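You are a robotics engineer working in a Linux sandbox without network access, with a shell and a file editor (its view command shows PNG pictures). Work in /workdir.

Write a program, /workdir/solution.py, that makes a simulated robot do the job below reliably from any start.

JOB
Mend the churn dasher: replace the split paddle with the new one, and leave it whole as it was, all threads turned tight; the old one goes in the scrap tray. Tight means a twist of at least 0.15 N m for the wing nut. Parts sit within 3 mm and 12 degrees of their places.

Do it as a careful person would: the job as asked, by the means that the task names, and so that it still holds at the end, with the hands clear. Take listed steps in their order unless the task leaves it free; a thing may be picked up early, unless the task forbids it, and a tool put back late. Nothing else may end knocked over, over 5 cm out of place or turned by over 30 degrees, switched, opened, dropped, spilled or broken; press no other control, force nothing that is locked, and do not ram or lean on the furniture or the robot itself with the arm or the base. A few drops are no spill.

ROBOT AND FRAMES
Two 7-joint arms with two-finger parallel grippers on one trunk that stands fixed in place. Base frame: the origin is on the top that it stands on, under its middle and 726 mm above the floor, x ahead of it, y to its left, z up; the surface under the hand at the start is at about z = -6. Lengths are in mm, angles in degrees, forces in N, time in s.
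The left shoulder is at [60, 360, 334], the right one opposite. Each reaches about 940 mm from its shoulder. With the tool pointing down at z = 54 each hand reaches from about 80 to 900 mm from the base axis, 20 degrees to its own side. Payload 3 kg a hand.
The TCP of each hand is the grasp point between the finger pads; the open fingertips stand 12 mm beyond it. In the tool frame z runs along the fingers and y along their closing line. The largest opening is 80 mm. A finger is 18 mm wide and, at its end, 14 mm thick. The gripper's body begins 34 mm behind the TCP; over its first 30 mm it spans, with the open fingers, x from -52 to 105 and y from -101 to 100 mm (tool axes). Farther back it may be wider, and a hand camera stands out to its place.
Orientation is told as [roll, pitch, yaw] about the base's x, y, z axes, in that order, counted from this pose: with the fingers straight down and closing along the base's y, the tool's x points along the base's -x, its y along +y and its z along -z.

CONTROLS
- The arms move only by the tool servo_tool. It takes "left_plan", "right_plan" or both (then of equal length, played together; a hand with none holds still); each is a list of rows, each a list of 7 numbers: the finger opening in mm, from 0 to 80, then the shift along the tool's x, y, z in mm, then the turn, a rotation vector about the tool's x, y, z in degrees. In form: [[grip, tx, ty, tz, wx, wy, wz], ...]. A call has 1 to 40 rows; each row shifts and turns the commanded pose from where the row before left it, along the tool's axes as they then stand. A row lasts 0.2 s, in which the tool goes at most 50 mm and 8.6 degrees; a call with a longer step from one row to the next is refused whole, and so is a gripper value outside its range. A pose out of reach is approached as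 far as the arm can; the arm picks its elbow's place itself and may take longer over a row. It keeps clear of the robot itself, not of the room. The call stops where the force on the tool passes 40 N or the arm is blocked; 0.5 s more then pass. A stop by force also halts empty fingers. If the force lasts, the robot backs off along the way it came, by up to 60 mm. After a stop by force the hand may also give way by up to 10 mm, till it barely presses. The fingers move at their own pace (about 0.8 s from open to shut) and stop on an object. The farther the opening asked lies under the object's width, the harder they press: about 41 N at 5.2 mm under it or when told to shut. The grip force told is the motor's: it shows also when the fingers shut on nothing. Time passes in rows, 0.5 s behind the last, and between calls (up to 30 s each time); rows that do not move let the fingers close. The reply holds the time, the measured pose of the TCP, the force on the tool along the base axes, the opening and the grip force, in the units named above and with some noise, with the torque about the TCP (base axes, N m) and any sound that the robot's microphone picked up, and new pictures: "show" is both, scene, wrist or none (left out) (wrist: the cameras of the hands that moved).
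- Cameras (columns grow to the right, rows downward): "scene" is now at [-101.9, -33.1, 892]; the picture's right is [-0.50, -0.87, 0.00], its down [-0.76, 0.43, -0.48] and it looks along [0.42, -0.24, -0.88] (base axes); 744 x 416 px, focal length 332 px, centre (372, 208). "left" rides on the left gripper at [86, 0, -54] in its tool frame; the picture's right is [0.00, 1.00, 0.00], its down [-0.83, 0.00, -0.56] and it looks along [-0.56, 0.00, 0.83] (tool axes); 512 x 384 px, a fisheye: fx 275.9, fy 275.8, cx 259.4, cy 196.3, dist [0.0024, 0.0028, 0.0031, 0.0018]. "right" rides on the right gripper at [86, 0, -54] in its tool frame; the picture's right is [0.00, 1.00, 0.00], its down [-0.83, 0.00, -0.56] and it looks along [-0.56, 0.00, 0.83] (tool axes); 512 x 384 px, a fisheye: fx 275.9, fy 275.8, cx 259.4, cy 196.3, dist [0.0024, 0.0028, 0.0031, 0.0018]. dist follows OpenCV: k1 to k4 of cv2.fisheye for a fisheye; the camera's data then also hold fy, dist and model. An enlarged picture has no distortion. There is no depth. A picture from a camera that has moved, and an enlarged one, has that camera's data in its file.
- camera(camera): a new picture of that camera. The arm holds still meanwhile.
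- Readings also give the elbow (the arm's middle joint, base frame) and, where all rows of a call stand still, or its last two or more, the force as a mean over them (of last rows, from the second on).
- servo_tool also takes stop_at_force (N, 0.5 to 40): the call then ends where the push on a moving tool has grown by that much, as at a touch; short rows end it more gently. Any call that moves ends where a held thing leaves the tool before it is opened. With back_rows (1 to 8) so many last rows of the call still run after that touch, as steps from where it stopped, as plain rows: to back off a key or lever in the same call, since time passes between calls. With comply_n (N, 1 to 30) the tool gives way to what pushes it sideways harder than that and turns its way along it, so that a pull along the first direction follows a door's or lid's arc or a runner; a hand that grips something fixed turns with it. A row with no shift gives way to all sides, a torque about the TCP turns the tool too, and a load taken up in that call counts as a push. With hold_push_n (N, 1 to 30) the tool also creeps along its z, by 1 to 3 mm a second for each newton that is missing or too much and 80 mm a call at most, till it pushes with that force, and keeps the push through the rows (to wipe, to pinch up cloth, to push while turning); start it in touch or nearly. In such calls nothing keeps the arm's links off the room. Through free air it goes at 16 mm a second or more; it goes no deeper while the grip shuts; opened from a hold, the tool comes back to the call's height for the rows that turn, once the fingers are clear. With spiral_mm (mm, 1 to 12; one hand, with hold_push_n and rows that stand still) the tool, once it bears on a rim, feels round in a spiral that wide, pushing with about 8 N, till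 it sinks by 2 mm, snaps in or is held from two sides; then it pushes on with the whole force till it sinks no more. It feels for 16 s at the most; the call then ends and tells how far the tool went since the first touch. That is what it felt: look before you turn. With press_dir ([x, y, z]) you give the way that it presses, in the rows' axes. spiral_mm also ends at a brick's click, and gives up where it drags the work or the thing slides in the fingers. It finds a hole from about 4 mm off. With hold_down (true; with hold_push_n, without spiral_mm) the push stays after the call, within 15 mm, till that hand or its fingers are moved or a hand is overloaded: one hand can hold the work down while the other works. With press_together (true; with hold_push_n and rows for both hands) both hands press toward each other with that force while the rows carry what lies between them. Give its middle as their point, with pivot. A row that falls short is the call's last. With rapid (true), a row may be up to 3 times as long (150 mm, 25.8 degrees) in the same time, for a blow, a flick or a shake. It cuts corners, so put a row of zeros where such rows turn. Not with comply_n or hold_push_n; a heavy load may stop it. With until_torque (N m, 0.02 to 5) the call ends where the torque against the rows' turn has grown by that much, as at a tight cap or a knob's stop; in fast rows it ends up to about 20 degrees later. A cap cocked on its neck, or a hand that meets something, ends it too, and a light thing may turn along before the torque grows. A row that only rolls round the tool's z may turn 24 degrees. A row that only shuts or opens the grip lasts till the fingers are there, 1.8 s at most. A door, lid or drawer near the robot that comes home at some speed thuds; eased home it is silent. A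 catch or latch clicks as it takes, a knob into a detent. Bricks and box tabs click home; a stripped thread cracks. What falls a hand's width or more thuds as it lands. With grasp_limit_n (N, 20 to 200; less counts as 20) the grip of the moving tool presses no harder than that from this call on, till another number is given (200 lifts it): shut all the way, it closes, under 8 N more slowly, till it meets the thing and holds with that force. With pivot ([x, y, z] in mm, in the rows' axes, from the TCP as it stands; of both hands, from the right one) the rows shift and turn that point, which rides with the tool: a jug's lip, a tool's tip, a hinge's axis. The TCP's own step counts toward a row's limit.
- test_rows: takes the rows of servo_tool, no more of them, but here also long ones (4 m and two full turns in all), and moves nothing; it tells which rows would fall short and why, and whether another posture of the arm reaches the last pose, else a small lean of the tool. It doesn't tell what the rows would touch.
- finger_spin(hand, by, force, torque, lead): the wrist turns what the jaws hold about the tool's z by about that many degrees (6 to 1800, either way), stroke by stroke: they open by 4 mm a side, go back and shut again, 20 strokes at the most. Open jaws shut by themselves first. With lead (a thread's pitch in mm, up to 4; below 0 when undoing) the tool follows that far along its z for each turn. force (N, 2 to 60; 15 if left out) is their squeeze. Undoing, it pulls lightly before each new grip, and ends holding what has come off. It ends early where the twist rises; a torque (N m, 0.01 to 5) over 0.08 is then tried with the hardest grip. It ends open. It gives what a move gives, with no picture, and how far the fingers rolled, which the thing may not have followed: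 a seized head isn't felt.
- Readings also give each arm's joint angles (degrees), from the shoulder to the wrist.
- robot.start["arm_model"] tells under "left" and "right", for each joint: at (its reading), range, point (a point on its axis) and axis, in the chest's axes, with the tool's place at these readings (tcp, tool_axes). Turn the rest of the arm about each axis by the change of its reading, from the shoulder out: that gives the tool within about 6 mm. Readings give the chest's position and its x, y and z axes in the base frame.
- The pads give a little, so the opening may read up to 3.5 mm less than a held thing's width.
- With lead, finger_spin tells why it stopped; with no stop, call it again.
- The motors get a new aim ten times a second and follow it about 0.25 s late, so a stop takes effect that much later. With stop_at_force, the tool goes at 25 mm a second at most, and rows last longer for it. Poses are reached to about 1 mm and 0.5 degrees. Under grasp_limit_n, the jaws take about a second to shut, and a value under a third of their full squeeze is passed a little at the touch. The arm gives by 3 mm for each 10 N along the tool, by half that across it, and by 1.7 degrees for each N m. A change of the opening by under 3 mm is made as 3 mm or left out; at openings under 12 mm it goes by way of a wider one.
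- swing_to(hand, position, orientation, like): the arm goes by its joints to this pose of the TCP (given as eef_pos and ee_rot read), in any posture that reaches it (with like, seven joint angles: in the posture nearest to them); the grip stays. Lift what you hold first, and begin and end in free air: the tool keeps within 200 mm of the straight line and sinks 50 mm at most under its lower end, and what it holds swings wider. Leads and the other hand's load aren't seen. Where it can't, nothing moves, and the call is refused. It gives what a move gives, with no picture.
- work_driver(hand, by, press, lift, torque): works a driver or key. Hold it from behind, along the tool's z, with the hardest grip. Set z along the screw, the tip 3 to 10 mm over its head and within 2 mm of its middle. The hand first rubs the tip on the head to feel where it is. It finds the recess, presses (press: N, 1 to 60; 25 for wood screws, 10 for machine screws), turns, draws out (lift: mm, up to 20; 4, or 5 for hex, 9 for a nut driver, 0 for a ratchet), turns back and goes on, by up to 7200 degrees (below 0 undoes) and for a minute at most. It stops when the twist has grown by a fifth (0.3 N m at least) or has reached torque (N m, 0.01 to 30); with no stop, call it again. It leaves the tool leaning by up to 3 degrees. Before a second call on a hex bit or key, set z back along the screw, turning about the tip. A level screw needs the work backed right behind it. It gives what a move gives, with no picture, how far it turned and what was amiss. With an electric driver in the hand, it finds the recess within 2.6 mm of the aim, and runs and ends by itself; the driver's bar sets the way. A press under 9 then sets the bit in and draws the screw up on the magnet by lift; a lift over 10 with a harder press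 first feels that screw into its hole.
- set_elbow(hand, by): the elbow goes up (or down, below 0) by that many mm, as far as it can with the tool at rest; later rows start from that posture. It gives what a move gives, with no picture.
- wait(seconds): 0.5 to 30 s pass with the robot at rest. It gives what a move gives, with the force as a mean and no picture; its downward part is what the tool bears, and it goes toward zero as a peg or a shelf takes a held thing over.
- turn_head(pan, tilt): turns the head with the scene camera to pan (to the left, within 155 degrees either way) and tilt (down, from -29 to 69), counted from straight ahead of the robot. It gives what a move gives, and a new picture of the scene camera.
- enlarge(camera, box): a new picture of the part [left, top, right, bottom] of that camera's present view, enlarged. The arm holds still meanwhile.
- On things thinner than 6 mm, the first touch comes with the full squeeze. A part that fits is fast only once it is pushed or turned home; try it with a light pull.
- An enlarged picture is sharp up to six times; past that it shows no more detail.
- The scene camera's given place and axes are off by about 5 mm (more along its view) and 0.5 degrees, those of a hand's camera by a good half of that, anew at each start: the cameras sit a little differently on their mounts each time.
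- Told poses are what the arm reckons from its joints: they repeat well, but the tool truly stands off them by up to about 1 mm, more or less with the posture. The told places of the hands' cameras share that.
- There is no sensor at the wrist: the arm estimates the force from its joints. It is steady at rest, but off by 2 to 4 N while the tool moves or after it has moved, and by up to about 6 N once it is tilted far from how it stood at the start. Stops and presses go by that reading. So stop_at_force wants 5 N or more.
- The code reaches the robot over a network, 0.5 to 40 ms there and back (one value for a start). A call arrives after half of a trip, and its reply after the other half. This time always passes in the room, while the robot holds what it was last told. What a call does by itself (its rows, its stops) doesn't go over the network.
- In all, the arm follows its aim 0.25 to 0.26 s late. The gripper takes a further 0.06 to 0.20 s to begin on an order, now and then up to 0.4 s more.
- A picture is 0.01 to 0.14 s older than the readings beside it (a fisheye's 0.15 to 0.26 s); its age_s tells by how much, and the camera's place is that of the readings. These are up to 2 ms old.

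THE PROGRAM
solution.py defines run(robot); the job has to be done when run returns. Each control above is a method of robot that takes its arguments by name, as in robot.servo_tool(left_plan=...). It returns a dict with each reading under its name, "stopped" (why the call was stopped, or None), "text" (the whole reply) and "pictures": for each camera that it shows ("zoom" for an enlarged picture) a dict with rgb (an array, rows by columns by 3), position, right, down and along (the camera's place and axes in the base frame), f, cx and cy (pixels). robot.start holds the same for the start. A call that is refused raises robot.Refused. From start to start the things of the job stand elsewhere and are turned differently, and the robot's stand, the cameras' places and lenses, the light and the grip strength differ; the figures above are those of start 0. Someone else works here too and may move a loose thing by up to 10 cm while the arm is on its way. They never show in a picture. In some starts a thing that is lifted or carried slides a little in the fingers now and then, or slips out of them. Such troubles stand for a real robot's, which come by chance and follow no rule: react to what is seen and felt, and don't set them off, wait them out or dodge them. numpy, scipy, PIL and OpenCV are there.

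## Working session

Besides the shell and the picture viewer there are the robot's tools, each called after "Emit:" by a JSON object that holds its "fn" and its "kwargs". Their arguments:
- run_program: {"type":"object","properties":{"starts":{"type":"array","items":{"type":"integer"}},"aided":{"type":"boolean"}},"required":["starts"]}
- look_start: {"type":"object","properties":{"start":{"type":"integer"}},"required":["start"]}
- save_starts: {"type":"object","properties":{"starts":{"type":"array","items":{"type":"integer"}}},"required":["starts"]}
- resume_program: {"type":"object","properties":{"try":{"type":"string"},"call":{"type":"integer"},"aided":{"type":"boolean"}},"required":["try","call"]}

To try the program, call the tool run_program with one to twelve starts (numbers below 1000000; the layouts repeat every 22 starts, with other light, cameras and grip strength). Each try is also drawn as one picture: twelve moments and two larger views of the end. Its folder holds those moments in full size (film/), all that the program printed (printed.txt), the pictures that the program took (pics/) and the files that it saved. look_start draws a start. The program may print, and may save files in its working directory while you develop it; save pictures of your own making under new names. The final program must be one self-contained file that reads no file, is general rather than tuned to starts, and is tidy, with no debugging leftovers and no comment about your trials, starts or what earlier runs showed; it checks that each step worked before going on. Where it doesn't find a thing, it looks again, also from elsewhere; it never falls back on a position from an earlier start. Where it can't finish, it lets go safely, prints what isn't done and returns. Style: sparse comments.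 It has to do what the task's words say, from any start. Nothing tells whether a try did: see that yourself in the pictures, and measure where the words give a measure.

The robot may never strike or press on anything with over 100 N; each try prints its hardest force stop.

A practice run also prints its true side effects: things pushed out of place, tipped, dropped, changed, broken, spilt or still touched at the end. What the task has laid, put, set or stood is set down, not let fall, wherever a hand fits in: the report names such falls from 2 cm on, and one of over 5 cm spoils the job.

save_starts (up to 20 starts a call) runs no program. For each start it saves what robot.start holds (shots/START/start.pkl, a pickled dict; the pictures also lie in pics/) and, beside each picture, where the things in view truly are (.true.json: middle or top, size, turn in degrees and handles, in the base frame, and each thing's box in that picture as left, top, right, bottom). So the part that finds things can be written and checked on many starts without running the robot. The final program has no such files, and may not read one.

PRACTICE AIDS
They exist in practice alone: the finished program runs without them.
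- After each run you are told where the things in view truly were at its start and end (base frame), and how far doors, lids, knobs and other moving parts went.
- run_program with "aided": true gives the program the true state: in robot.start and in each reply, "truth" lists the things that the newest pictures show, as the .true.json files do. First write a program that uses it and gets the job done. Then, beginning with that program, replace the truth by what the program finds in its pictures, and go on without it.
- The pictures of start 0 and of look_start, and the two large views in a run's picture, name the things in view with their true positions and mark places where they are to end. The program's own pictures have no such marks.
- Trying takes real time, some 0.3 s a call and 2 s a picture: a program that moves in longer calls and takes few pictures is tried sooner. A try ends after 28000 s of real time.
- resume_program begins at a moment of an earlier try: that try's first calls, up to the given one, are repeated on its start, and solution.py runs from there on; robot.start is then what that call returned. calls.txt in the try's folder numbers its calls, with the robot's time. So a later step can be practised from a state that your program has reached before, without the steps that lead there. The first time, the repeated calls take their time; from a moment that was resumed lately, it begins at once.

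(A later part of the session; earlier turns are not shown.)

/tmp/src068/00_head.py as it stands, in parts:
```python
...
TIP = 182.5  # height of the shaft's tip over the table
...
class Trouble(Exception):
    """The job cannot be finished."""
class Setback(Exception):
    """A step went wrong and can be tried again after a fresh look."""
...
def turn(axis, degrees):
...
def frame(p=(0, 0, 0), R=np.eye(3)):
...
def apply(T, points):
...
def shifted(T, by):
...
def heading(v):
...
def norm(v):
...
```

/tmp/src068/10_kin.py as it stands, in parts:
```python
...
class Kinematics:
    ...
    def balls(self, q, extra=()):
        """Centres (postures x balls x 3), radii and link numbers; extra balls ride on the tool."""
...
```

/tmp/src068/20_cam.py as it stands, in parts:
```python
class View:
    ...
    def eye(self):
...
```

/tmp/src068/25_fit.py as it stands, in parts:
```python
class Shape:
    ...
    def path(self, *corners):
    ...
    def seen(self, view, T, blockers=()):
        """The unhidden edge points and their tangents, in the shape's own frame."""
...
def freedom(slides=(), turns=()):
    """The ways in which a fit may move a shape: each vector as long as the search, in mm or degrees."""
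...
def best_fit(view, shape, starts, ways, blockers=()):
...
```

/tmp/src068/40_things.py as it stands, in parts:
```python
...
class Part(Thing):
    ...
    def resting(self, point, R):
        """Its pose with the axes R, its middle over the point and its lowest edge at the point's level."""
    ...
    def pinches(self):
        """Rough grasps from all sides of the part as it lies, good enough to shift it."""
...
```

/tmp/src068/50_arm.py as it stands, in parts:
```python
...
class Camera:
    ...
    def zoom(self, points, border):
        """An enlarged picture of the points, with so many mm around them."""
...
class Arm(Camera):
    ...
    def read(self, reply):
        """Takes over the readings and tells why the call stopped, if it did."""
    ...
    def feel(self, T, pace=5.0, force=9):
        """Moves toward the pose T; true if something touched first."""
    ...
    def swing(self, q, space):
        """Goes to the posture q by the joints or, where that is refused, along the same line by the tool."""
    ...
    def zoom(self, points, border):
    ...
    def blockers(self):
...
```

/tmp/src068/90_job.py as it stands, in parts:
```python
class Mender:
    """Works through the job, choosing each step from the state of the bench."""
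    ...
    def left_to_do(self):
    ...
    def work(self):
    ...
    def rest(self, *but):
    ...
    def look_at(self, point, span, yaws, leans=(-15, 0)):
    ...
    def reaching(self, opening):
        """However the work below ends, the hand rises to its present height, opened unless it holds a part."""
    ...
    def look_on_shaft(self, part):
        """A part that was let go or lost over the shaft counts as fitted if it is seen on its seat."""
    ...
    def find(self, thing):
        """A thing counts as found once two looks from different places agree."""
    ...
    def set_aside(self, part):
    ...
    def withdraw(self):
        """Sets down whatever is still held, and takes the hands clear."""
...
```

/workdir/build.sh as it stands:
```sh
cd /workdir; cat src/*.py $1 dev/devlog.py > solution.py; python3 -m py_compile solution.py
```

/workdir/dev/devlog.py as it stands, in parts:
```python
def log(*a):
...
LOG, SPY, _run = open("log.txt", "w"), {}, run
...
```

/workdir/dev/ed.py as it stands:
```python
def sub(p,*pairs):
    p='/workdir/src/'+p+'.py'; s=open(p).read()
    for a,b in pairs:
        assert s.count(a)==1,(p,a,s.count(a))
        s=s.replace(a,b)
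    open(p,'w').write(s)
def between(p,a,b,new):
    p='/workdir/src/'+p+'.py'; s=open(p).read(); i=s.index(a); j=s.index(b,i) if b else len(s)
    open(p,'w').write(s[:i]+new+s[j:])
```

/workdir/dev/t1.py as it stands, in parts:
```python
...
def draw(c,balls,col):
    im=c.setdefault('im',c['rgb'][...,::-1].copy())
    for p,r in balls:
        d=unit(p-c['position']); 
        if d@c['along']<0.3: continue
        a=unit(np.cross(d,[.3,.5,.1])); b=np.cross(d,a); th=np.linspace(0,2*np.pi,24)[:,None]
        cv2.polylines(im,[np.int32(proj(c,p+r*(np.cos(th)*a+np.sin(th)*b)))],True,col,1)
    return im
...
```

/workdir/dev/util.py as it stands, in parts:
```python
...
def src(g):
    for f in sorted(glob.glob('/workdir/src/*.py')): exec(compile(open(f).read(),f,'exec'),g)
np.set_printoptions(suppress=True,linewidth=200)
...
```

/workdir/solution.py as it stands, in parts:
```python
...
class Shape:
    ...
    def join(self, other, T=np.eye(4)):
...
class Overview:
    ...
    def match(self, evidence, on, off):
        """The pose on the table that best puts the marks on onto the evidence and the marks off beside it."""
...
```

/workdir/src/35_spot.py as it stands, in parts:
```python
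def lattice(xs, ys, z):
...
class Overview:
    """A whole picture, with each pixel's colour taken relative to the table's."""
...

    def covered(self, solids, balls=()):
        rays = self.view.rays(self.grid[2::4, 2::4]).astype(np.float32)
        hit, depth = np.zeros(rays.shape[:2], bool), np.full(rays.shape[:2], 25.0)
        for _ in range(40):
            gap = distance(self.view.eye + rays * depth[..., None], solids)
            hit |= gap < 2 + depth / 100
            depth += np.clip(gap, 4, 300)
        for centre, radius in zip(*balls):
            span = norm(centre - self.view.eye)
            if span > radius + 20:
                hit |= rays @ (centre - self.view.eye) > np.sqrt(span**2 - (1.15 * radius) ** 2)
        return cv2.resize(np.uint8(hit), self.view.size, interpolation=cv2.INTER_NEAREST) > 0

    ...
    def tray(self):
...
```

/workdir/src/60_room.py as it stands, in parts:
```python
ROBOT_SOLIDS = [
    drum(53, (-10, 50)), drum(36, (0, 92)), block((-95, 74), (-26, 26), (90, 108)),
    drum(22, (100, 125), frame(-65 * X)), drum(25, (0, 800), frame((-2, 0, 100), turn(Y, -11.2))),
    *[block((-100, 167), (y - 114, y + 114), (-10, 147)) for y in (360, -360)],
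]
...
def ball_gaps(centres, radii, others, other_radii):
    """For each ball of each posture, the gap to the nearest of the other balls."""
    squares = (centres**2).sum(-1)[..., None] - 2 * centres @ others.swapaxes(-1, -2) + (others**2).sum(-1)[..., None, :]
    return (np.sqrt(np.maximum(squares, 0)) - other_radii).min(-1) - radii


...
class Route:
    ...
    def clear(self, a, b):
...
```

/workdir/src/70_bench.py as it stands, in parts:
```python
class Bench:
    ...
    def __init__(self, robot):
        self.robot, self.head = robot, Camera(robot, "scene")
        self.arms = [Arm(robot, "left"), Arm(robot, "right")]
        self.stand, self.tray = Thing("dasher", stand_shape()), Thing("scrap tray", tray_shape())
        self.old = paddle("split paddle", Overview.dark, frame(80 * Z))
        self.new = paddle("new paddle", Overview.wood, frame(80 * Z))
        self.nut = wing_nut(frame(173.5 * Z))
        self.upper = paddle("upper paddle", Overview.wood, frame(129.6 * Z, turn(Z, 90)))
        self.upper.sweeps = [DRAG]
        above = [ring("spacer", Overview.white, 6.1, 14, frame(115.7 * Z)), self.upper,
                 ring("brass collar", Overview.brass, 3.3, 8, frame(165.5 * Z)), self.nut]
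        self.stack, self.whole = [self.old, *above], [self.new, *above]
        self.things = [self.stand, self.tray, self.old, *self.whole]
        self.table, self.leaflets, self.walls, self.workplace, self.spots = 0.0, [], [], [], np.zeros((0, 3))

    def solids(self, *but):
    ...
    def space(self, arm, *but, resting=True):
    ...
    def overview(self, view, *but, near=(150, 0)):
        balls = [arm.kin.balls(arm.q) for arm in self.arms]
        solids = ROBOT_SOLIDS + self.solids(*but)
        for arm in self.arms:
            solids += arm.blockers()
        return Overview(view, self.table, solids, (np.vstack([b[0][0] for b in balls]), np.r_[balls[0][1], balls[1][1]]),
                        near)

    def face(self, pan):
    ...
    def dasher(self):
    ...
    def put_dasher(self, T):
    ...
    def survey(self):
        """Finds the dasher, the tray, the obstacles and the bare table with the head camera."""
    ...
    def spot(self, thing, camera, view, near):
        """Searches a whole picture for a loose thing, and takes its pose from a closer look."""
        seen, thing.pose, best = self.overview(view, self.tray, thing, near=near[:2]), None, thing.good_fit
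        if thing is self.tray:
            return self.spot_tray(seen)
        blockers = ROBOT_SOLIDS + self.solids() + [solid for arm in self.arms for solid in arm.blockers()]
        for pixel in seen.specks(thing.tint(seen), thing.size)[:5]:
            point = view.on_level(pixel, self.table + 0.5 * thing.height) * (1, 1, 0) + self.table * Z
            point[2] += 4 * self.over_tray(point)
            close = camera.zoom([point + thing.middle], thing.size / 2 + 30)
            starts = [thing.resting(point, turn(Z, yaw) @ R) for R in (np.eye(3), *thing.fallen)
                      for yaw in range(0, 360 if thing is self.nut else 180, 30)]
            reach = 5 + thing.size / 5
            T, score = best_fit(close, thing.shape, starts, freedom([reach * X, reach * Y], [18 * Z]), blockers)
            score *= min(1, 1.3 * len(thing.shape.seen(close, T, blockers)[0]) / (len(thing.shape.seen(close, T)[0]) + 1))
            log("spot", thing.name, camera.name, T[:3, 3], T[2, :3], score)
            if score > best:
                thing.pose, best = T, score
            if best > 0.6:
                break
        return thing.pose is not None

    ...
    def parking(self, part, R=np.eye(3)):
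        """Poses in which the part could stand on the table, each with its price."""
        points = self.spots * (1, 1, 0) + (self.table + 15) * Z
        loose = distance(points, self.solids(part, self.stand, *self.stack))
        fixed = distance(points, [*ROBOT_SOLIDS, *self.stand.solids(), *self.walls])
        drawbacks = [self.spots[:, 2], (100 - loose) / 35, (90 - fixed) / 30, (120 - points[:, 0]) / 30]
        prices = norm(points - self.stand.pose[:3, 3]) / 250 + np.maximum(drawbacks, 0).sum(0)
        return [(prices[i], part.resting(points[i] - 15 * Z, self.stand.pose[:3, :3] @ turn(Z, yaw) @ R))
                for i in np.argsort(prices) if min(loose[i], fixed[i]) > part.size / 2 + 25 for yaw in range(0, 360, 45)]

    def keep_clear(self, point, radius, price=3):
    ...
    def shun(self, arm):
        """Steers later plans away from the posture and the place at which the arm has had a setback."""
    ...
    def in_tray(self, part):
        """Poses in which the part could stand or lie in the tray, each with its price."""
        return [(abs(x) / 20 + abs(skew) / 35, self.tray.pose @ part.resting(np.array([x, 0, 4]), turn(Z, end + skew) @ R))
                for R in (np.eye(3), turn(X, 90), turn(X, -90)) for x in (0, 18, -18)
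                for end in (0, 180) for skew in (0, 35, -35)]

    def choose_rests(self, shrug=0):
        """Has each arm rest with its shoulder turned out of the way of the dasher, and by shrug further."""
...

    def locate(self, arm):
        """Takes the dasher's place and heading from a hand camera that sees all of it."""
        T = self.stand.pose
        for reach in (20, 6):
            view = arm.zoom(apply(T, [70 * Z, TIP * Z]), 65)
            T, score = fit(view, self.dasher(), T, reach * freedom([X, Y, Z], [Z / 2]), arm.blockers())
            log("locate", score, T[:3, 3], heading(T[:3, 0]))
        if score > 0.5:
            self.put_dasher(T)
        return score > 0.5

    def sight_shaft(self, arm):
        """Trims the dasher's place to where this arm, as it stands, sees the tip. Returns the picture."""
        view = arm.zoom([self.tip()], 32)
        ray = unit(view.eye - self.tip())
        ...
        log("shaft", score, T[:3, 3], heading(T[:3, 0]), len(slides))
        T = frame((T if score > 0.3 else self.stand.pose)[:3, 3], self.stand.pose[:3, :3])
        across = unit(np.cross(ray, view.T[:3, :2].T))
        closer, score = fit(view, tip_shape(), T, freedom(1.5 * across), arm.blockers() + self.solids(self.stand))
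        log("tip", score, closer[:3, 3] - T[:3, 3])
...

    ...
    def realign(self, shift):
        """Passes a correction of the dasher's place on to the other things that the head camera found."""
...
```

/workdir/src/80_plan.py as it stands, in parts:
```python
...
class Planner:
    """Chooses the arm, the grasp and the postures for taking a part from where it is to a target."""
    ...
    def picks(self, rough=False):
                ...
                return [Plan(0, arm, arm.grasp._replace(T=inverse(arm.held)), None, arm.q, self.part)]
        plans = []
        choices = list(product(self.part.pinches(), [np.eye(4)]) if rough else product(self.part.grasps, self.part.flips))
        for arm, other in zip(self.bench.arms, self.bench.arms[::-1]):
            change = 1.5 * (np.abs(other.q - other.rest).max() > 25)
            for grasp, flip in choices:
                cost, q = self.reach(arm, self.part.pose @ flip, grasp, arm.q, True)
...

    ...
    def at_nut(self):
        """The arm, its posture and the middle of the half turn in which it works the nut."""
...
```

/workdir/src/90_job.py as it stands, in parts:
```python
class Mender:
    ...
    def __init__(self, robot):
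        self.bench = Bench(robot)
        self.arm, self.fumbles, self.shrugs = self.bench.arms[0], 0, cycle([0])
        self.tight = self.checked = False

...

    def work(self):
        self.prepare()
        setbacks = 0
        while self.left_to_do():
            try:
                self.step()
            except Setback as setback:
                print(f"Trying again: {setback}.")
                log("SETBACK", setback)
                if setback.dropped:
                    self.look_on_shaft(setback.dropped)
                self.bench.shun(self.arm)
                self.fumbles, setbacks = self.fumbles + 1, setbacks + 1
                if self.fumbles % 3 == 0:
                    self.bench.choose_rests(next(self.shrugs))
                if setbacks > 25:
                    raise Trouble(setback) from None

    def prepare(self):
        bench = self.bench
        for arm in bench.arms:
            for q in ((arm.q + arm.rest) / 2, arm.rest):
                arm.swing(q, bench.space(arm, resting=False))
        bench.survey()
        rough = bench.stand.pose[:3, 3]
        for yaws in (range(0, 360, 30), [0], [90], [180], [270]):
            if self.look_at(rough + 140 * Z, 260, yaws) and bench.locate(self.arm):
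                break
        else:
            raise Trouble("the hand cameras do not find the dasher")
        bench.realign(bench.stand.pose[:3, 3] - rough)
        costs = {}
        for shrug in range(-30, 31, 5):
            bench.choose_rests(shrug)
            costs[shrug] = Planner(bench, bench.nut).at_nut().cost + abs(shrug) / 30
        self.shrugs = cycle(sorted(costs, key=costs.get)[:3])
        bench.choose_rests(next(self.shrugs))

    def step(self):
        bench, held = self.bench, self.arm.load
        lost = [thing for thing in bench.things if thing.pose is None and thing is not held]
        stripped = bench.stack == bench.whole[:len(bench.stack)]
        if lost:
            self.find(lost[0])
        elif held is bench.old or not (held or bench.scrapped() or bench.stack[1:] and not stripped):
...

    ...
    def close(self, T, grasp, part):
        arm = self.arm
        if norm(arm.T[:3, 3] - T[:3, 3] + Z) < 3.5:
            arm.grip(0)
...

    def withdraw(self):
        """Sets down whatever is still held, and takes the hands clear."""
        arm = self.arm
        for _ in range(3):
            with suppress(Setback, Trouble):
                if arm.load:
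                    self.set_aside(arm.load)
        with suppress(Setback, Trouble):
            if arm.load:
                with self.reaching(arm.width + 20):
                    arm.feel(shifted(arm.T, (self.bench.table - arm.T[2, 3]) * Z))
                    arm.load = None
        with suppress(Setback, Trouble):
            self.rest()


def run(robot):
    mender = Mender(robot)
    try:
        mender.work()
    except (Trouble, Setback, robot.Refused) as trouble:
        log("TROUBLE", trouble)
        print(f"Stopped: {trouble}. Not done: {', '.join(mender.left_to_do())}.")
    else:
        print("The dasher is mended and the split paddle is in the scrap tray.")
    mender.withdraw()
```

View /workdir/runs/071_start1018/film.png

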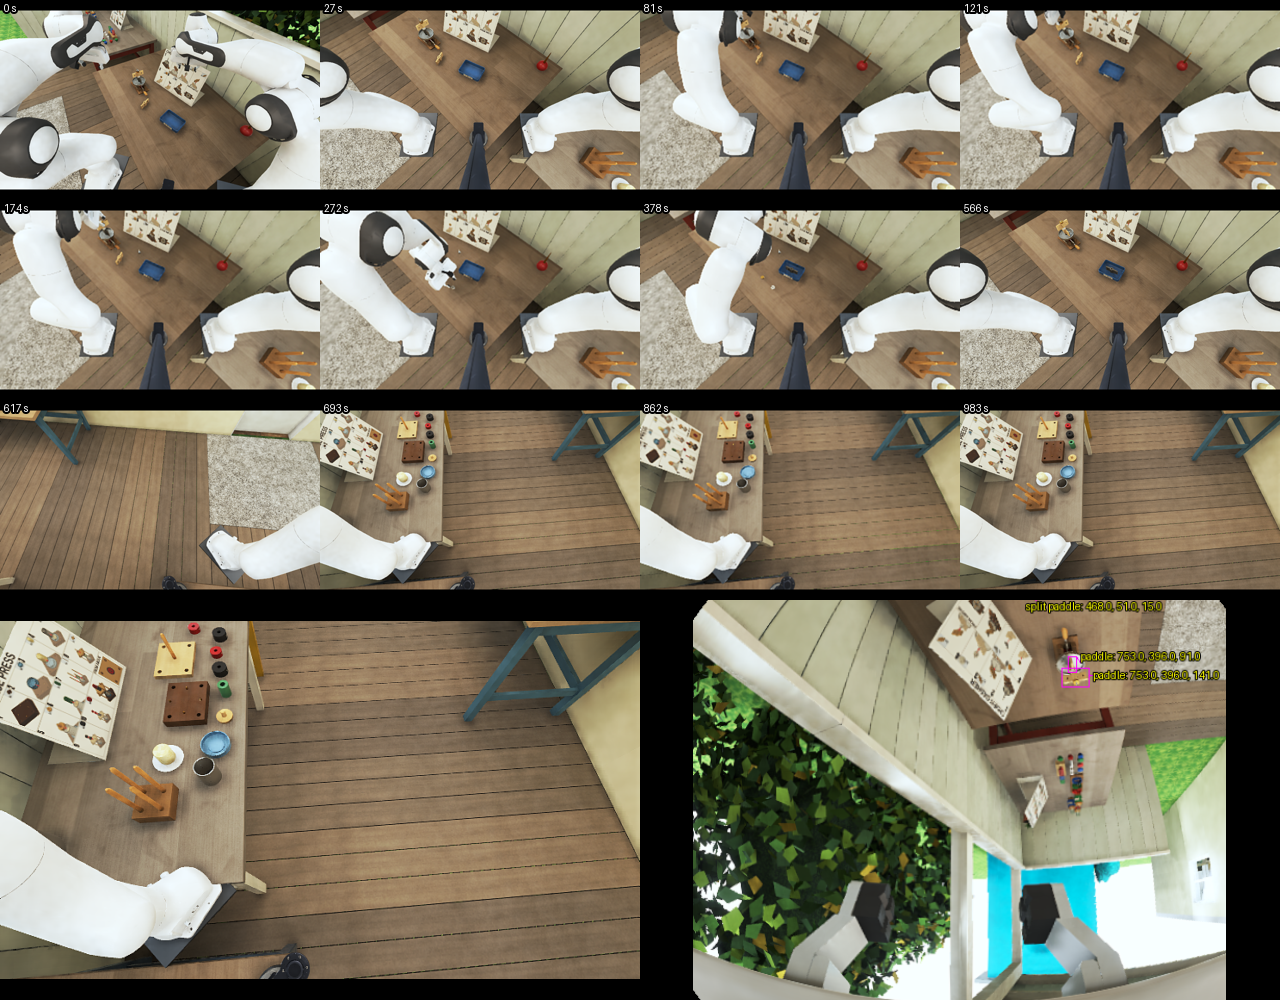

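```bash
cd /workdir; cat > dev/t63.py <<'EOF'
import re,glob,numpy as np
n=0
for d in sorted(glob.glob('/workdir/runs/0[4-9]*_start*')):
    try: L=open(d+'/log.txt').read().splitlines()
    except: continue
    if len(L)<100: continue
    n+=1
    loc=next((l for l in L if ' locate ' in l),None)
    if not loc: continue
    S=np.array([float(x) for x in re.search(r'\[(.*?)\]',loc)[1].split()])
    for i,l in enumerate(L):
        m=re.search('SETBACK the (.*) slipped',l)
        if m:
            key={'new paddle':'; paddle|h paddle','upper paddle':'; paddle|h paddle'}.get(m[1],m[1][:7])
            pos=None
            for k in L[i:i+60]:
                if 'truth' in k:
                    f=re.findall('(?:%s) (\\[.*?\\])'%key,k)
                    if f: pos=[np.array(eval(x))-S for x in f]; break
            stop=next((k for k in L[i-3:i] if 'STOP' in k),'  ? ? ? ?').split()[3]
            print(d[14:],l.split()[0],m[1],stop,pos and ['r%d z%d'%(np.hypot(*p[:2]),p[2]) for p in pos], 'TROUBLE'*any('TROUBLE' in k for k in L))
print(n)
EOF
python3 dev/t63.py
```

```text
041_start14 488.6 upper paddle swing_to ['r0 z97', 'r185 z9'] 
041_start16 438.5 upper paddle swing_to ['r1 z98', 'r183 z10'] 
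048_start110 250.1 brass collar servo_tool ['r164 z3'] 
048_start120 209.9 brass collar swing_to ['r281 z3'] 
052_start160 376.6 spacer servo_tool ['r498 z7'] 
052_start28 425.9 upper paddle swing_to ['r0 z97', 'r184 z9'] 
052_start28 453.5 upper paddle servo_tool ['r0 z97', 'r212 z9'] 
057_start129 316.2 split paddle servo_tool ['r1 z98'] 
057_start129 540.4 brass collar servo_tool ['r234 z4'] 
057_start140 1301.5 new paddle swing_to None TROUBLE
057_start162 588.4 new paddle swing_to ['r1186 z29', 'r380 z17'] TROUBLE
059_start28 310.2 split paddle servo_tool ['r0 z98'] 
059_start28 448.4 upper paddle servo_tool ['r1 z98', 'r145 z18'] 
059_start8 188.2 brass collar swing_to ['r0 z170'] 
068_start1008 782.5 wing nut servo_tool ['r128 z9'] 
068_start1040 239.4 upper paddle swing_to ['r211 z18', 'r522 z18'] 
068_start1040 315.5 split paddle servo_tool ['r0 z98'] 
071_start1016 252.8 upper paddle servo_tool ['r150 z18', 'r0 z148'] 
071_start1016 540.3 wing nut servo_tool ['r213 z10'] 
071_start1018 514.9 wing nut swing_to ['r26 z72'] TROUBLE
071_start1021 182.2 wing nut swing_to ['r217 z8'] 
77
```

```bash
cd /workdir; cat src/15_solid.py src/20_cam.py; cat > final.py <<'EOF'
import ast,glob,re,collections
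s=''.join(open(f).read() for f in sorted(glob.glob('/workdir/src/*.py')))
s=''.join(l for l in s.splitlines(True) if not re.match(r'\s*log\(',l))
s=re.sub(r'\n{4,}','\n\n\n',s)
tree=ast.parse(s)
assert 'log(' not in s.replace('np.log(','')
open('/workdir/solution.py','w').write(s)
words=collections.Counter(re.findall(r'\w+',s))
for n in ast.walk(tree):
    name=n.name if isinstance(n,(ast.FunctionDef,ast.ClassDef)) else n.arg if isinstance(n,ast.arg) else n.id if isinstance(n,ast.Name) and isinstance(n.ctx,ast.Store) else n.attr if isinstance(n,ast.Attribute) and isinstance(n.ctx,ast.Store) else None
    if name and words[name]<2: print('unused',name)
for f in ast.walk(tree):
    if isinstance(f,ast.FunctionDef):
        st={n.id for n in ast.walk(f) if isinstance(n,ast.Name) and isinstance(n.ctx,ast.Store)}|{a.arg for a in f.args.args}
        ld={n.id for n in ast.walk(f) if isinstance(n,ast.Name) and isinstance(n.ctx,ast.Load)}
        if st-ld-{'_','self'}: print(f.name,st-ld-{'_','self'})
print(len(s.splitlines()),'lines',len(s),'chars; long:',[i+1 for i,l in enumerate(s.splitlines()) if len(l)>120])
EOF
python3 final.py; python3 -m pyflakes solution.py 2>&1 | head -3; python3 dev/brief.py 071_start1021 182 260 swing | cut -c1-110 | head -30;  python3 dev/brief.py 071_start1021 530 680 swing | cut -c1-130 | head -50
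```

```text
def block(x, y, z, T=np.eye(4), rounding=0.0):
    """A box given by its three ranges in the frame T; rounding rounds its upright edges."""
    ranges = np.array([x, y, z], float)
    return T @ frame(ranges.mean(1)), np.ptp(ranges, axis=1) / 2, rounding


def drum(radius, z, T=np.eye(4)):
    return block((-radius, radius), (-radius, radius), z, T, radius)


def placed(T, solids):
    return [(T @ own, half, rounding) for own, half, rounding in solids]


def distance(points, solids):
    """Signed distance from each point to the nearest solid."""
    flat = np.asarray(points, np.float32).reshape(-1, 3).T
    least = np.full(flat.shape[1], 1e4, np.float32)
    for T, half, rounding in solids:
        back = inverse(T).astype(np.float32)
        x, y, z = np.abs(back[:3, :3] @ flat + back[:3, 3:]) - np.float32(half - (rounding, rounding, 0))[:, None]
        side = np.hypot(np.maximum(x, 0), np.maximum(y, 0)) + np.minimum(np.maximum(x, y), 0) - np.float32(rounding)
        least = np.minimum(least, np.hypot(np.maximum(side, 0), np.maximum(z, 0)) + np.minimum(np.maximum(side, z), 0))
    return least.reshape(np.shape(points)[:-1])


class View:
    """A picture with its camera. fix corrects the camera's told place, in the camera's own frame."""

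    def __init__(self, picture, fix=np.eye(4)):
        axes = np.array([picture["right"], picture["down"], picture["along"]], float).T
        self.T = frame(picture["position"], Rotation.from_matrix(axes).as_matrix()) @ fix
        self.rgb = np.ascontiguousarray(picture["rgb"], dtype=np.float32)
        self.f = np.array([picture["f"], picture.get("fy", picture["f"])])
        self.centre = np.array([picture["cx"], picture["cy"]]) - 0.5
        self.dist = picture.get("dist")
        self.size = np.array(self.rgb.shape[1::-1])

    @property
    def eye(self):
        return self.T[:3, 3]

    def bend(self, angle):
        return angle * np.polyval([*self.dist[::-1], 1], angle**2)

    def pixels(self, points):
        local = apply(inverse(self.T), points)
        if self.dist is None:
            return self.centre + self.f * local[..., :2] / np.maximum(local[..., 2:], 1)
        angle = np.arctan2(norm(local[..., :2]), local[..., 2])
        return self.centre + self.f * unit(local[..., :2]) * self.bend(angle)[..., None]

    def inside(self, pixels, border=1):
        return ((pixels >= border) & (pixels <= self.size - 1 - border)).all(-1)

    def sample(self, pixels, image=None):
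        pixels = np.clip(pixels, -9, 9999).astype(np.float32)
        return cv2.remap(self.rgb if image is None else image, pixels, None, cv2.INTER_LINEAR,
                         borderMode=cv2.BORDER_REPLICATE)

    def rays(self, pixels):
        flat = (np.asarray(pixels, float) - self.centre) / self.f
        angle = np.arctan(norm(flat))
        if self.dist is not None:
            angles = np.linspace(0, 1.5, 300)
            angle = np.interp(norm(flat), self.bend(angles), angles)
        local = np.concatenate([unit(flat) * np.sin(angle)[..., None], np.cos(angle)[..., None]], -1)
        return local @ self.T[:3, :3].T

    def on_level(self, pixels, z):
        rays = self.rays(pixels)
        return self.eye + rays * (z - self.eye[2]) / np.minimum(rays[..., 2:], -1e-3)
unused run
1787 lines 86744 chars; long: [862, 1039, 1141, 1169, 1181, 1309]
python3.13: No module named pyflakes
182.2 #103 STOP swing_to stopped (right hand): the held thing left the tool; the commanded pose is now the mea
182.2 #103 SOUND heard: thud
182.2 #103 SETBACK the wing nut slipped out of the fingers
184.6 #107 spot wing nut right [326.72 59.01 -0.49] [0.34 0.94 0. ] 0.61
193.2 #112 spot wing nut right [326.29 58.96 -0.49] [0.34 0.94 0. ] 0.6
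193.2 #112 plan brass collar 4.83 right [ 0. 0. 15.] -0.71 [405.3 210.18 -8.49]
203.5 #117 shaft 0.63 [287.89 273.15 -8.49] -96.55 2
203.5 #117 tip 0.77 [-0.15 0. 0.02]
205.5 #120 shaft 0.61 [287.73 273.04 -8.47] -96.56 2
205.5 #120 tip 0.62 [-0.03 -0.04 0.01]
211.1 #124 gripped 21.8 [0.4 0.4 0.67]
216.3 #129 held brass collar 0.71 [ 0.58 0.01 -0.69] [ 0.05 -0.08 -0. ]
222.1 #132 lowered True [-0.17 1.17 -0.59] [-0.9 0.1 -1.3]
227.5 #136 sight brass collar 0.54 [ 0.58 -0.23 -0.02] 0.0
227.5 #136 plan upper paddle 5.24 right [ 0. 0. 27.] -0.77 [297.3 -59.82 -8.47]
235.1 #142 shaft 0.61 [287.82 273.47 -8.47] -96.51 2
235.1 #142 tip 0.69 [ 0.01 -0.14 0.02]
237.1 #145 shaft 0.54 [287.97 273.41 -8.45] -96.61 2
237.1 #145 tip 0.61 [-0.02 -0.1 -0. ]
243.9 #149 gripped 20.1 [-0.45 -0.11 0.55]
251.3 #154 held upper paddle 0.86 [-0.11 -0.24 -1.23] [-0. -0.17 0. ]
256.9 #157 lowered True [-0.41 0.01 -0.66] [-0.4 0.7 1.6]
548.2 #353 sight wing nut 0.6 [-0.15 0. -0.74] -1.9
550.2 #356 sight wing nut 0.61 [-0.33 -0.13 -0. ] 1.79
553.9 #359 gripped 55.8 [0.19 0.58 3.23]
557.1 #360 SETBACK the fingers missed the wing nut
557.1 #360 SETBACK no hand can bring the wing nut to its place
584.9 #364 spot wing nut right [326.98 59.29 -0.52] [0.34 0.94 0. ] 0.64
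594.4 #369 spot wing nut right [326.14 58.92 -0.52] [0.34 0.94 0. ] 0.58
598.4 #371 spot wing nut right [-53.65 195.74 -0.52] [0. 1. 0.] 0.48
602.2 #373 spot wing nut right [62.03 18.18 5.37] [ 0. 0.71 -0.71] 0.12
606.0 #375 spot wing nut right [401.28 186.39 -0.52] [0.34 0.94 0. ] 0.14
609.9 #377 spot wing nut right [310.06 191.13 -8.52] [0. 0. 1.] 0.06
609.9 #377 plan wing nut 8.25 right [ 2.22 6.11 14. ] -0.34 [321.93 -2.81 -5.39]
644.8 #381 sight wing nut 0.61 [-0.4 0.29 -0.85] -1.87
646.8 #384 sight wing nut 0.63 [ 0.02 -0.41 0.5 ] 1.71
652.3 #388 gripped 23.8 [1.02 0.82 5.68]
660.0 #392 held wing nut 0.09 [ 1.03 1.58 -1.7 ] [ 3.92 -1.32 -6.31]
666.2 #395 lowered True [-0.55 -0.27 2.15] [ 0.2 -1.1 2.9]
667.5 #396 lowered True [-0.65 -0.07 2.05] [ 0.2 -1.4 2.7]
668.6 #397 lowered True [-0.25 0.13 1.85] [-0.4 -1.8 2.5]
675.5 #403 spot wing nut right [320.13 -8.02 -8.52] [0. 0. 1.] 0.54
679.3 #405 spot wing nut right [274.59 -24.3 -0.52] [0.34 0.94 0. ] 0.13
```

```bash
cd /workdir; grep -h " shaft " runs/0[5-7]*/log.txt | grep -v SETBACK | awk '{printf "%.2f\n", int($4*20)/20}' | sort -n | uniq -c | awk '{printf "%s:%s ",$2,$1}'; echo; grep " shaft 0.[012]" runs/0[5-7]*/log.txt | cut -c1-120 | head; grep -h "SETBACK" runs/0[5-7]*/log.txt | cut -d' ' -f4- | sed 's/^.*SETBACK//' | sort | uniq -c | sort -rn
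```

```text
0.25:1 0.30:1 0.35:17 0.40:48 0.45:94 0.50:161 0.55:187 0.60:246 0.65:192 0.70:75 0.75:2 
runs/057_start21/log.txt: 675.2 #462 shaft 0.28 [  70.52 -153.52   -5.24] 87.26 3
     64  the right arm fell short
     26  no hand can bring the brass collar to its place
     15  the new paddle did not go down to its seat
     12  the left arm fell short
      7  the right arm has no room to go on from here
      7  the left arm finds no clear way
      6  the wing nut did not catch the thread
      6  the left arm has no room to go on from here
      5 the new paddle did not go down to its seat
      5  the upper paddle slipped out of the fingers
      4  the wing nut slipped out of the fingers
      4  the new paddle is not where it was
      3  the split paddle slipped out of the fingers
      3  the spacer is not where it was
      3  the left arm does not keep to its way
      3  the brass collar is not where it was
      2 the right arm was stopped on its way
      2  the wing nut missed the shaft
      2  the upper paddle is not where it was
      2  the right arm was stopped on its way
      2  the brass collar slipped out of the fingers
      1 the new paddle slipped out of the fingers
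      1  the wing nut is not where it was
      1  the spacer slipped out of the fingers
      1  the spacer did not go down to its seat
      1  the new paddle slipped out of the fingers
      1  the left arm was stopped on its way
      1  the fingers missed the wing nut
      1  no hand can bring the wing nut to its place
```

```bash
cd /workdir && cat > /tmp/e.py <<'EOF'
import sys; sys.path.insert(0,'dev')
from ed import *
between('70_bench','    def locate(self, arm):','    def sight_shaft(','''    def locate(self, arm, spread):
        """Takes the dasher's place and heading from a hand camera that sees all of it; spread widens the search."""
        T = self.stand.pose
        for offsets, reach in ((range(-spread, spread + 1, 40), 20), ([0], 6)):
            view = arm.zoom(apply(T, [70 * Z, TIP * Z]), 65 + offsets[-1])
            starts = [shifted(T, by) for by in lattice(offsets, offsets, 0)]
            T, score = best_fit(view, self.dasher(), starts, reach * freedom([X, Y, Z], [Z / 2]), arm.blockers())
            log("locate", score, T[:3, 3], heading(T[:3, 0]))
        self.located = score > 0.5
        if self.located:
            self.put_dasher(T)
        return self.located

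''')
sub('70_bench',('''        T = frame((T if score > 0.3 else self.stand.pose)[:3, 3], self.stand.pose[:3, :3])
''','''        if score < 0.24:
            self.located = False
            raise Setback("the dasher is not where it was")
        T = frame(T[:3, 3], self.stand.pose[:3, :3])
'''),
('''        self.table, self.leaflets, self.walls, self.workplace, self.spots = 0.0, [], [], [], np.zeros((0, 3))
''','''        self.leaflets, self.walls, self.workplace, self.spots = [], [], [], np.zeros((0, 3))
        self.table, self.located = 0.0, False
'''),
('''        balls = [arm.kin.balls(arm.q) for arm in self.arms]
        solids = ROBOT_SOLIDS + self.solids(*but)
        for arm in self.arms:
            solids += arm.blockers()
        return Overview(view, self.table, solids, (np.vstack([b[0][0] for b in balls]), np.r_[balls[0][1], balls[1][1]]),
                        near)
''','''        solids, balls = ROBOT_SOLIDS + self.solids(*but), []
        for arm in self.arms:
            centres, radii, _ = arm.kin.balls(arm.q)
            solids += arm.blockers()
            balls += zip(centres[0], radii)
        return Overview(view, self.table, solids, balls, near)
'''),
('''            score *= min(1, 1.3 * len(thing.shape.seen(close, T, blockers)[0]) / (len(thing.shape.seen(close, T)[0]) + 1))
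''','''            shown, whole = (len(thing.shape.seen(close, T, hiding)[0]) for hiding in (blockers, ()))
            score *= min(1, 1.3 * shown / (whole + 1))
'''),
('''        return [(abs(x) / 20 + abs(skew) / 35, self.tray.pose @ part.resting(np.array([x, 0, 4]), turn(Z, end + skew) @ R))
''','''        return [(abs(x) / 20 + abs(skew) / 35, self.tray.pose @ part.resting(x * X + 4 * Z, turn(Z, end + skew) @ R))
'''),
('''        return [(prices[i], part.resting(points[i] - 15 * Z, self.stand.pose[:3, :3] @ turn(Z, yaw) @ R))
                for i in np.argsort(prices) if min(loose[i], fixed[i]) > part.size / 2 + 25 for yaw in range(0, 360, 45)]
''','''        roomy = np.minimum(loose, fixed) > part.size / 2 + 25
        return [(prices[i], part.resting(points[i] - 15 * Z, self.stand.pose[:3, :3] @ turn(Z, yaw) @ R))
                for i in np.argsort(prices) if roomy[i] for yaw in range(0, 360, 45)]
'''))
sub('35_spot',('def covered(self, solids, balls=()):','def covered(self, solids, balls):'),('in zip(*balls):','in balls:'))
sub('60_room',('''    squares = (centres**2).sum(-1)[..., None] - 2 * centres @ others.swapaxes(-1, -2) + (others**2).sum(-1)[..., None, :]
''','''    squares = norm(centres)[..., None] ** 2 - 2 * centres @ others.swapaxes(-1, -2) + norm(others)[..., None, :] ** 2
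'''))
sub('80_plan',('''        plans = []
        choices = list(product(self.part.pinches(), [np.eye(4)]) if rough else product(self.part.grasps, self.part.flips))
''','''        holds, flips = (self.part.pinches(), [np.eye(4)]) if rough else (self.part.grasps, self.part.flips)
        plans = []
'''),('for grasp, flip in choices:','for grasp, flip in product(holds, flips):'))
between('90_job','    def work(self):','    def step(self):','''    def work(self):
        bench, setbacks = self.bench, 0
        for arm in bench.arms:
            for q in ((arm.q + arm.rest) / 2, arm.rest):
                arm.swing(q, bench.space(arm, resting=False))
        bench.survey()
        while self.left_to_do():
            try:
                self.step()
            except Setback as setback:
                setbacks += 1
                if setbacks > 25:
                    raise Trouble(setback) from None
                self.recover(setback)

    def recover(self, setback):
        print(f"Trying again: {setback}.")
        log("SETBACK", setback)
        if setback.dropped:
            with suppress(Setback):
                self.look_on_shaft(setback.dropped)
        self.bench.shun(self.arm)
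        self.fumbles += 1
        if self.fumbles % 3 == 0 and self.shrugs:
            self.bench.choose_rests(next(self.shrugs))

    def locate(self):
        bench = self.bench
        for yaws in (range(0, 360, 30), [0], [90], [180], [270]):
            if self.look_at(apply(bench.stand.pose, 140 * Z), 260, yaws):
                if bench.locate(self.arm, 0) or bench.locate(self.arm, 120):
                    return
        raise Trouble("the hand cameras do not find the dasher")

    def prepare(self):
        """Measures the dasher closely, and finds the rests that leave most room for work on it."""
        bench, costs = self.bench, {}
        rough = bench.stand.pose[:3, 3]
        self.locate()
        bench.realign(bench.stand.pose[:3, 3] - rough)
        for shrug in range(-30, 31, 5):
            bench.choose_rests(shrug)
            costs[shrug] = Planner(bench, bench.nut).at_nut().cost + abs(shrug) / 30
        self.shrugs = cycle(sorted(costs, key=costs.get)[:3])
        bench.choose_rests(next(self.shrugs))

''')
sub('90_job',('self.bench.arms[0], 0, cycle([0])','self.bench.arms[0], 0, None'),
('''        if lost:
            self.find(lost[0])''','''        if not self.shrugs:
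            self.prepare()
        elif not bench.located:
            self.locate()
        elif lost:
            self.find(lost[0])'''),
('+ Z) < 3.5:','+ Z) < (3.5 if grasp.neat else 5.5):'))
between('90_job','    def withdraw(self):',None,'''    def withdraw(self):
        """Sets down whatever is still held, and takes the hands clear."""
        arm, mishaps = self.arm, (Setback, Trouble, self.bench.robot.Refused)
        for _ in range(3):
            with suppress(*mishaps):
                if arm.load:
                    self.set_aside(arm.load)
        with suppress(*mishaps):
            if arm.load:
                with self.reaching(arm.width + 20):
                    arm.feel(shifted(arm.T, (self.bench.table - arm.T[2, 3]) * Z))
                    arm.load = None
        with suppress(*mishaps):
            self.rest()


def run(robot):
    mender = Mender(robot)
    try:
        mender.work()
    except Exception as trouble:
        log("TROUBLE", trouble, __import__("traceback").format_exc())
        print(f"Stopped: {trouble}. Not done: {', '.join(mender.left_to_do())}.")
    else:
        print("The dasher is mended and the split paddle is in the scrap tray.")
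    mender.withdraw()
''')
EOF
python3 /tmp/e.py; python3 final.py
cat > dev/e62.py <<'EOF'


_step = Mender.step
def step(self):
    b = self.bench
    n = SPY["steps"] = SPY.get("steps", 0) + 1
    if n in (3, 6, 7, 9, 11):
        a = 77 * n
        b.put_dasher(shifted(b.stand.pose, turn(Z, a) @ X * {3: 9, 6: 25, 7: 90, 9: 14, 11: 50}[n]))
        log("FAKE move", n)
    _step(self)
Mender.step = step
EOF
sh build.sh dev/e62.py
```

```text
unused run
1807 lines 87491 chars; long: []
```

Emit:
{"fn": "run_program", "kwargs": {"starts": [1023,1024], "aided": true}}

```text
start 1023: the program ran to its end; ended at 888 s after 600 calls; force stops 0; side effects: none; picture: runs/072_start1023/film.png
truly, at the start (base frame, mm): paddle middle [91.0, 45.0, 11.0], turned -80.0 degrees; spacer middle [216.0, 132.0, 115.0], turned -88.0 degrees; paddle middle [216.0, 132.0, 140.0], turned 2.0 degrees; brass collar middle [216.0, 132.0, 162.0], turned -88.0 degrees; wing nut middle [216.0, 132.0, 176.0], turned -88.0 degrees; split paddle middle [216.0, 132.0, 90.0], turned -88.0 degrees; dash scrap top [369.0, -310.0, -3.0], turned -97.0 degrees; leaflet middle [602.0, -92.0, 125.0], turned -92.0 degrees
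truly, at the end (base frame, mm): paddle middle [216.0, 132.0, 91.0], turned -87.0 degrees; spacer middle [216.0, 133.0, 116.0], turned -80.0 degrees; paddle middle [174.0, -92.0, 11.0], turned 48.0 degrees; brass collar middle [283.0, -93.0, -3.0], turned -91.0 degrees; wing nut middle [363.0, 15.0, 3.0], turned 53.0 degrees; split paddle middle [369.0, -310.0, 15.0], turned -95.0 degrees; dash scrap top [369.0, -310.0, -3.0], turned -97.0 degrees
Trying again: the dasher is not where it was.
Trying again: the dasher is not where it was.
Trying again: the dasher is not where it was.
Trying again: the dasher is not where it was.
Trying again: the new paddle did not go down to its seat.
Trying again: the spacer is not on its seat.
Stopped: the spacer is nowhere to be seen. Not done: fit the spacer, fit the upper paddle, fit the brass collar, fit the wing nut, tighten the wing nut, check the dasher.

start 1024: the program ran to its end; ended at 712 s after 481 calls; force stops 0; side effects: none; picture: runs/072_start1024/film.png
truly, at the start (base frame, mm): paddle middle [336.0, 155.0, 16.0], turned 98.0 degrees; spacer middle [225.0, 198.0, 121.0], turned -96.0 degrees; paddle middle [225.0, 198.0, 146.0], turned -6.0 degrees; brass collar middle [225.0, 198.0, 168.0], turned -96.0 degrees; wing nut middle [225.0, 198.0, 182.0], turned -96.0 degrees; split paddle middle [225.0, 198.0, 96.0], turned -96.0 degrees; dash scrap top [172.0, -199.0, 2.0], turned -82.0 degrees; spout oiler middle [581.0, -614.0, 73.0], turned -96.0 degrees
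truly, at the end (base frame, mm): paddle middle [225.0, 198.0, 96.0], turned 82.0 degrees; spacer middle [225.0, 198.0, 121.0], turned -102.0 degrees; paddle middle [225.0, 198.0, 146.0], turned -8.0 degrees; brass collar middle [225.0, 198.0, 167.0], turned -104.0 degrees; wing nut middle [225.0, 198.0, 181.0], turned 105.0 degrees; split paddle middle [169.0, -181.0, 20.0], turned 99.0 degrees; dash scrap top [172.0, -199.0, 2.0], turned -82.0 degrees
Trying again: the dasher is not where it was.
Trying again: the dasher is not where it was.
Trying again: the dasher is not where it was.
Trying again: the dasher is not where it was.
The dasher is mended and the split paddle is in the scrap tray.
```

```bash
cd /workdir; for r in 1023 1024; do grep "FAKE\|SETB\|locate\| shaft \|TROU\|STOP" runs/072_start$r/log.txt | cut -c1-110 | sed 's/  */ /g'; done
```

```text
 35.1 #18 locate 0.72 [213.57 131.96 -7.46] -87.16
 36.5 #20 locate 0.69 [213.4 131.94 -7.78] -87.16
 55.5 #23 shaft 0.63 [214.96 132.5 -7.79] -87.18 3
 173.3 #104 FAKE move 3
 184.7 #110 shaft 0.1 [208.23 122.53 -7.79] -87.74 2
 185.6 #111 SETBACK the dasher is not where it was
 191.4 #114 locate 0.72 [214.07 132.04 -6.99] -86.97
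 192.8 #116 locate 0.72 [214.09 132.02 -6.97] -86.94
 201.8 #120 shaft 0.61 [215.82 132.66 -6.97] -87.24 2
 203.9 #123 shaft 0.61 [215.76 132.52 -6.95] -87.16 2
 225.7 #139 FAKE move 6
 233.1 #144 shaft 0.11 [210.06 157.65 -6.94] -87.27 2
 233.9 #145 SETBACK the dasher is not where it was
 233.9 #145 FAKE move 7
 239.8 #148 locate 0.29 [ 95. 129.37 20.19] -94.8
 241.2 #150 locate 0.28 [ 95.04 129.46 20.14] -94.72
 242.4 #152 locate 0.7 [213.69 132.14 -7.53] -87.08
 250.2 #154 locate 0.72 [213.7 132.19 -7.72] -87.09
 259.4 #158 shaft 0.59 [215.95 132.85 -7.72] -87.22 2
 261.4 #161 shaft 0.62 [215.93 132.49 -7.71] -87.31 2
 285.8 #177 FAKE move 9
 293.0 #183 shaft 0.15 [228.51 129.94 -7.74] -87.41 2
 293.8 #184 SETBACK the dasher is not where it was
 300.2 #188 locate 0.65 [213.29 132.83 -8.15] -87.27
 301.4 #190 locate 0.66 [213.33 132.81 -8.07] -87.26
 301.4 #190 FAKE move 11
 308.7 #194 shaft 0.07 [178.38 171.08 -8.07] -88.04 2
 309.5 #195 SETBACK the dasher is not where it was
 316.4 #199 locate 0.21 [193.73 178.73 6.49] -87.54
 317.6 #201 locate 0.21 [193.94 178.56 6.69] -87.63
 318.8 #203 locate 0.67 [214.03 131.74 -7.21] -87.2
 324.9 #205 locate 0.68 [214.22 131.95 -7.42] -87.19
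 332.5 #209 shaft 0.52 [215.48 133.12 -7.42] -87.44 2
 334.5 #212 shaft 0.55 [215.49 132.69 -7.35] -87.45 2
 365.5 #233 shaft 0.59 [214.46 132.56 -7.38] -86.28 2
 367.5 #236 shaft 0.53 [214.35 132.31 -7.25] -86.24 2
 423.2 #278 shaft 0.5 [215.6 132.77 -7.21] -88.57 2
 437.7 #289 SETBACK the new paddle did not go down to its seat
 441.0 #293 shaft 0.47 [215.36 132.89 -7.2 ] -87.76 2
 480.7 #324 shaft 0.5 [215.29 132.65 -7.71] -87.46 2
 498.1 #337 SETBACK the spacer is not on its seat
 883.6 #598 TROUBLE the spacer is nowhere to be seen Traceback (most recent call last):
 34.7 #18 locate 0.73 [224.09 198.58 -2.46] -96.16
 36.1 #20 locate 0.72 [224.1 198.56 -2.52] -96.17
 49.6 #23 shaft 0.64 [224.39 198.39 -2.22] -96.05 3
 166.8 #103 FAKE move 3
 177.5 #108 shaft 0.16 [215.8 187.84 -2.22] -95.96 2
 178.3 #109 SETBACK the dasher is not where it was
 184.3 #112 locate 0.72 [224.49 197.72 -1.57] -95.8
 185.7 #114 locate 0.73 [224.5 197.71 -1.64] -95.79
 194.0 #118 shaft 0.72 [224.99 198.56 -1.64] -95.97 2
 196.1 #121 shaft 0.7 [225.08 198.25 -1.63] -96.06 2
 218.9 #137 FAKE move 6
 225.6 #142 shaft 0.11 [221.59 218.94 -1.62] -94.0 2
 226.5 #143 SETBACK the dasher is not where it was
 226.5 #143 FAKE move 7
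 232.4 #146 locate 0.26 [117.4 245.19 -4.88] -89.21
 233.8 #148 locate 0.27 [117.52 245.2 -4.56] -89.45
 235.1 #150 locate 0.78 [224.34 197.63 -1.68] -95.78
 243.2 #152 locate 0.77 [224.44 197.74 -1.75] -95.82
 248.3 #156 shaft 0.66 [224.31 197.91 -1.75] -95.8 2
 250.4 #159 shaft 0.69 [224.37 198. -1.66] -95.87 2
 276.5 #176 FAKE move 9
 285.6 #182 shaft 0.26 [232.43 192.05 -1.53] -96.12 2
 287.7 #185 shaft 0.14 [232.1 190.79 -1.53] -96.17 2
 288.7 #186 SETBACK the dasher is not where it was
 295.1 #189 locate 0.7 [225. 197.78 -1.53] -96.12
 296.3 #191 locate 0.71 [225. 197.79 -1.55] -96.11
 296.3 #191 FAKE move 11
 306.1 #196 shaft 0.06 [192. 238.48 -1.55] -95.67 2
 306.9 #197 SETBACK the dasher is not where it was
 311.9 #200 locate 0.1 [177.27 244.7 -10.78] -87.28
 313.2 #202 locate 0.09 [177.25 244.99 -10.91] -86.7
 314.4 #204 locate 0.71 [224.24 198.08 -1.13] -96.12
 320.2 #206 locate 0.71 [224.36 197.94 -1.04] -96.01
 327.5 #211 shaft 0.58 [225.42 198.3 -1.04] -96.11 2
 329.5 #214 shaft 0.61 [225.07 198.22 -1.02] -96.16 2
 361.4 #234 shaft 0.7 [225.43 197.36 -1.04] -96.14 2
 363.4 #237 shaft 0.53 [225.26 198.84 -1.01] -96.15 2
 419.8 #275 shaft 0.32 [223.8 198.82 -1.08] -97.97 2
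 462.7 #304 shaft 0.64 [225.34 198. -2.23] -96.02 2
 501.1 #333 shaft 0.6 [225.39 198.31 -1.97] -95.97 2
 539.0 #364 shaft 0.64 [225.08 198.44 -2. ] -96.03 2
 575.9 #396 shaft 0.72 [224.46 198.13 -1.85] -96.0 3
 593.4 #410 shaft 0.57 [225.5 198.4 -2.29] -95.95 3
 599.9 #414 shaft 0.65 [224.22 198.9 -2.54] -95.87 3
 694.8 #467 STOP servo_tool stopped in row 14 (right hand): the torque grew by the amount asked; the commanded
 706.2 #479 shaft 0.58 [224.95 199.22 -2.68] -102.08 3
```

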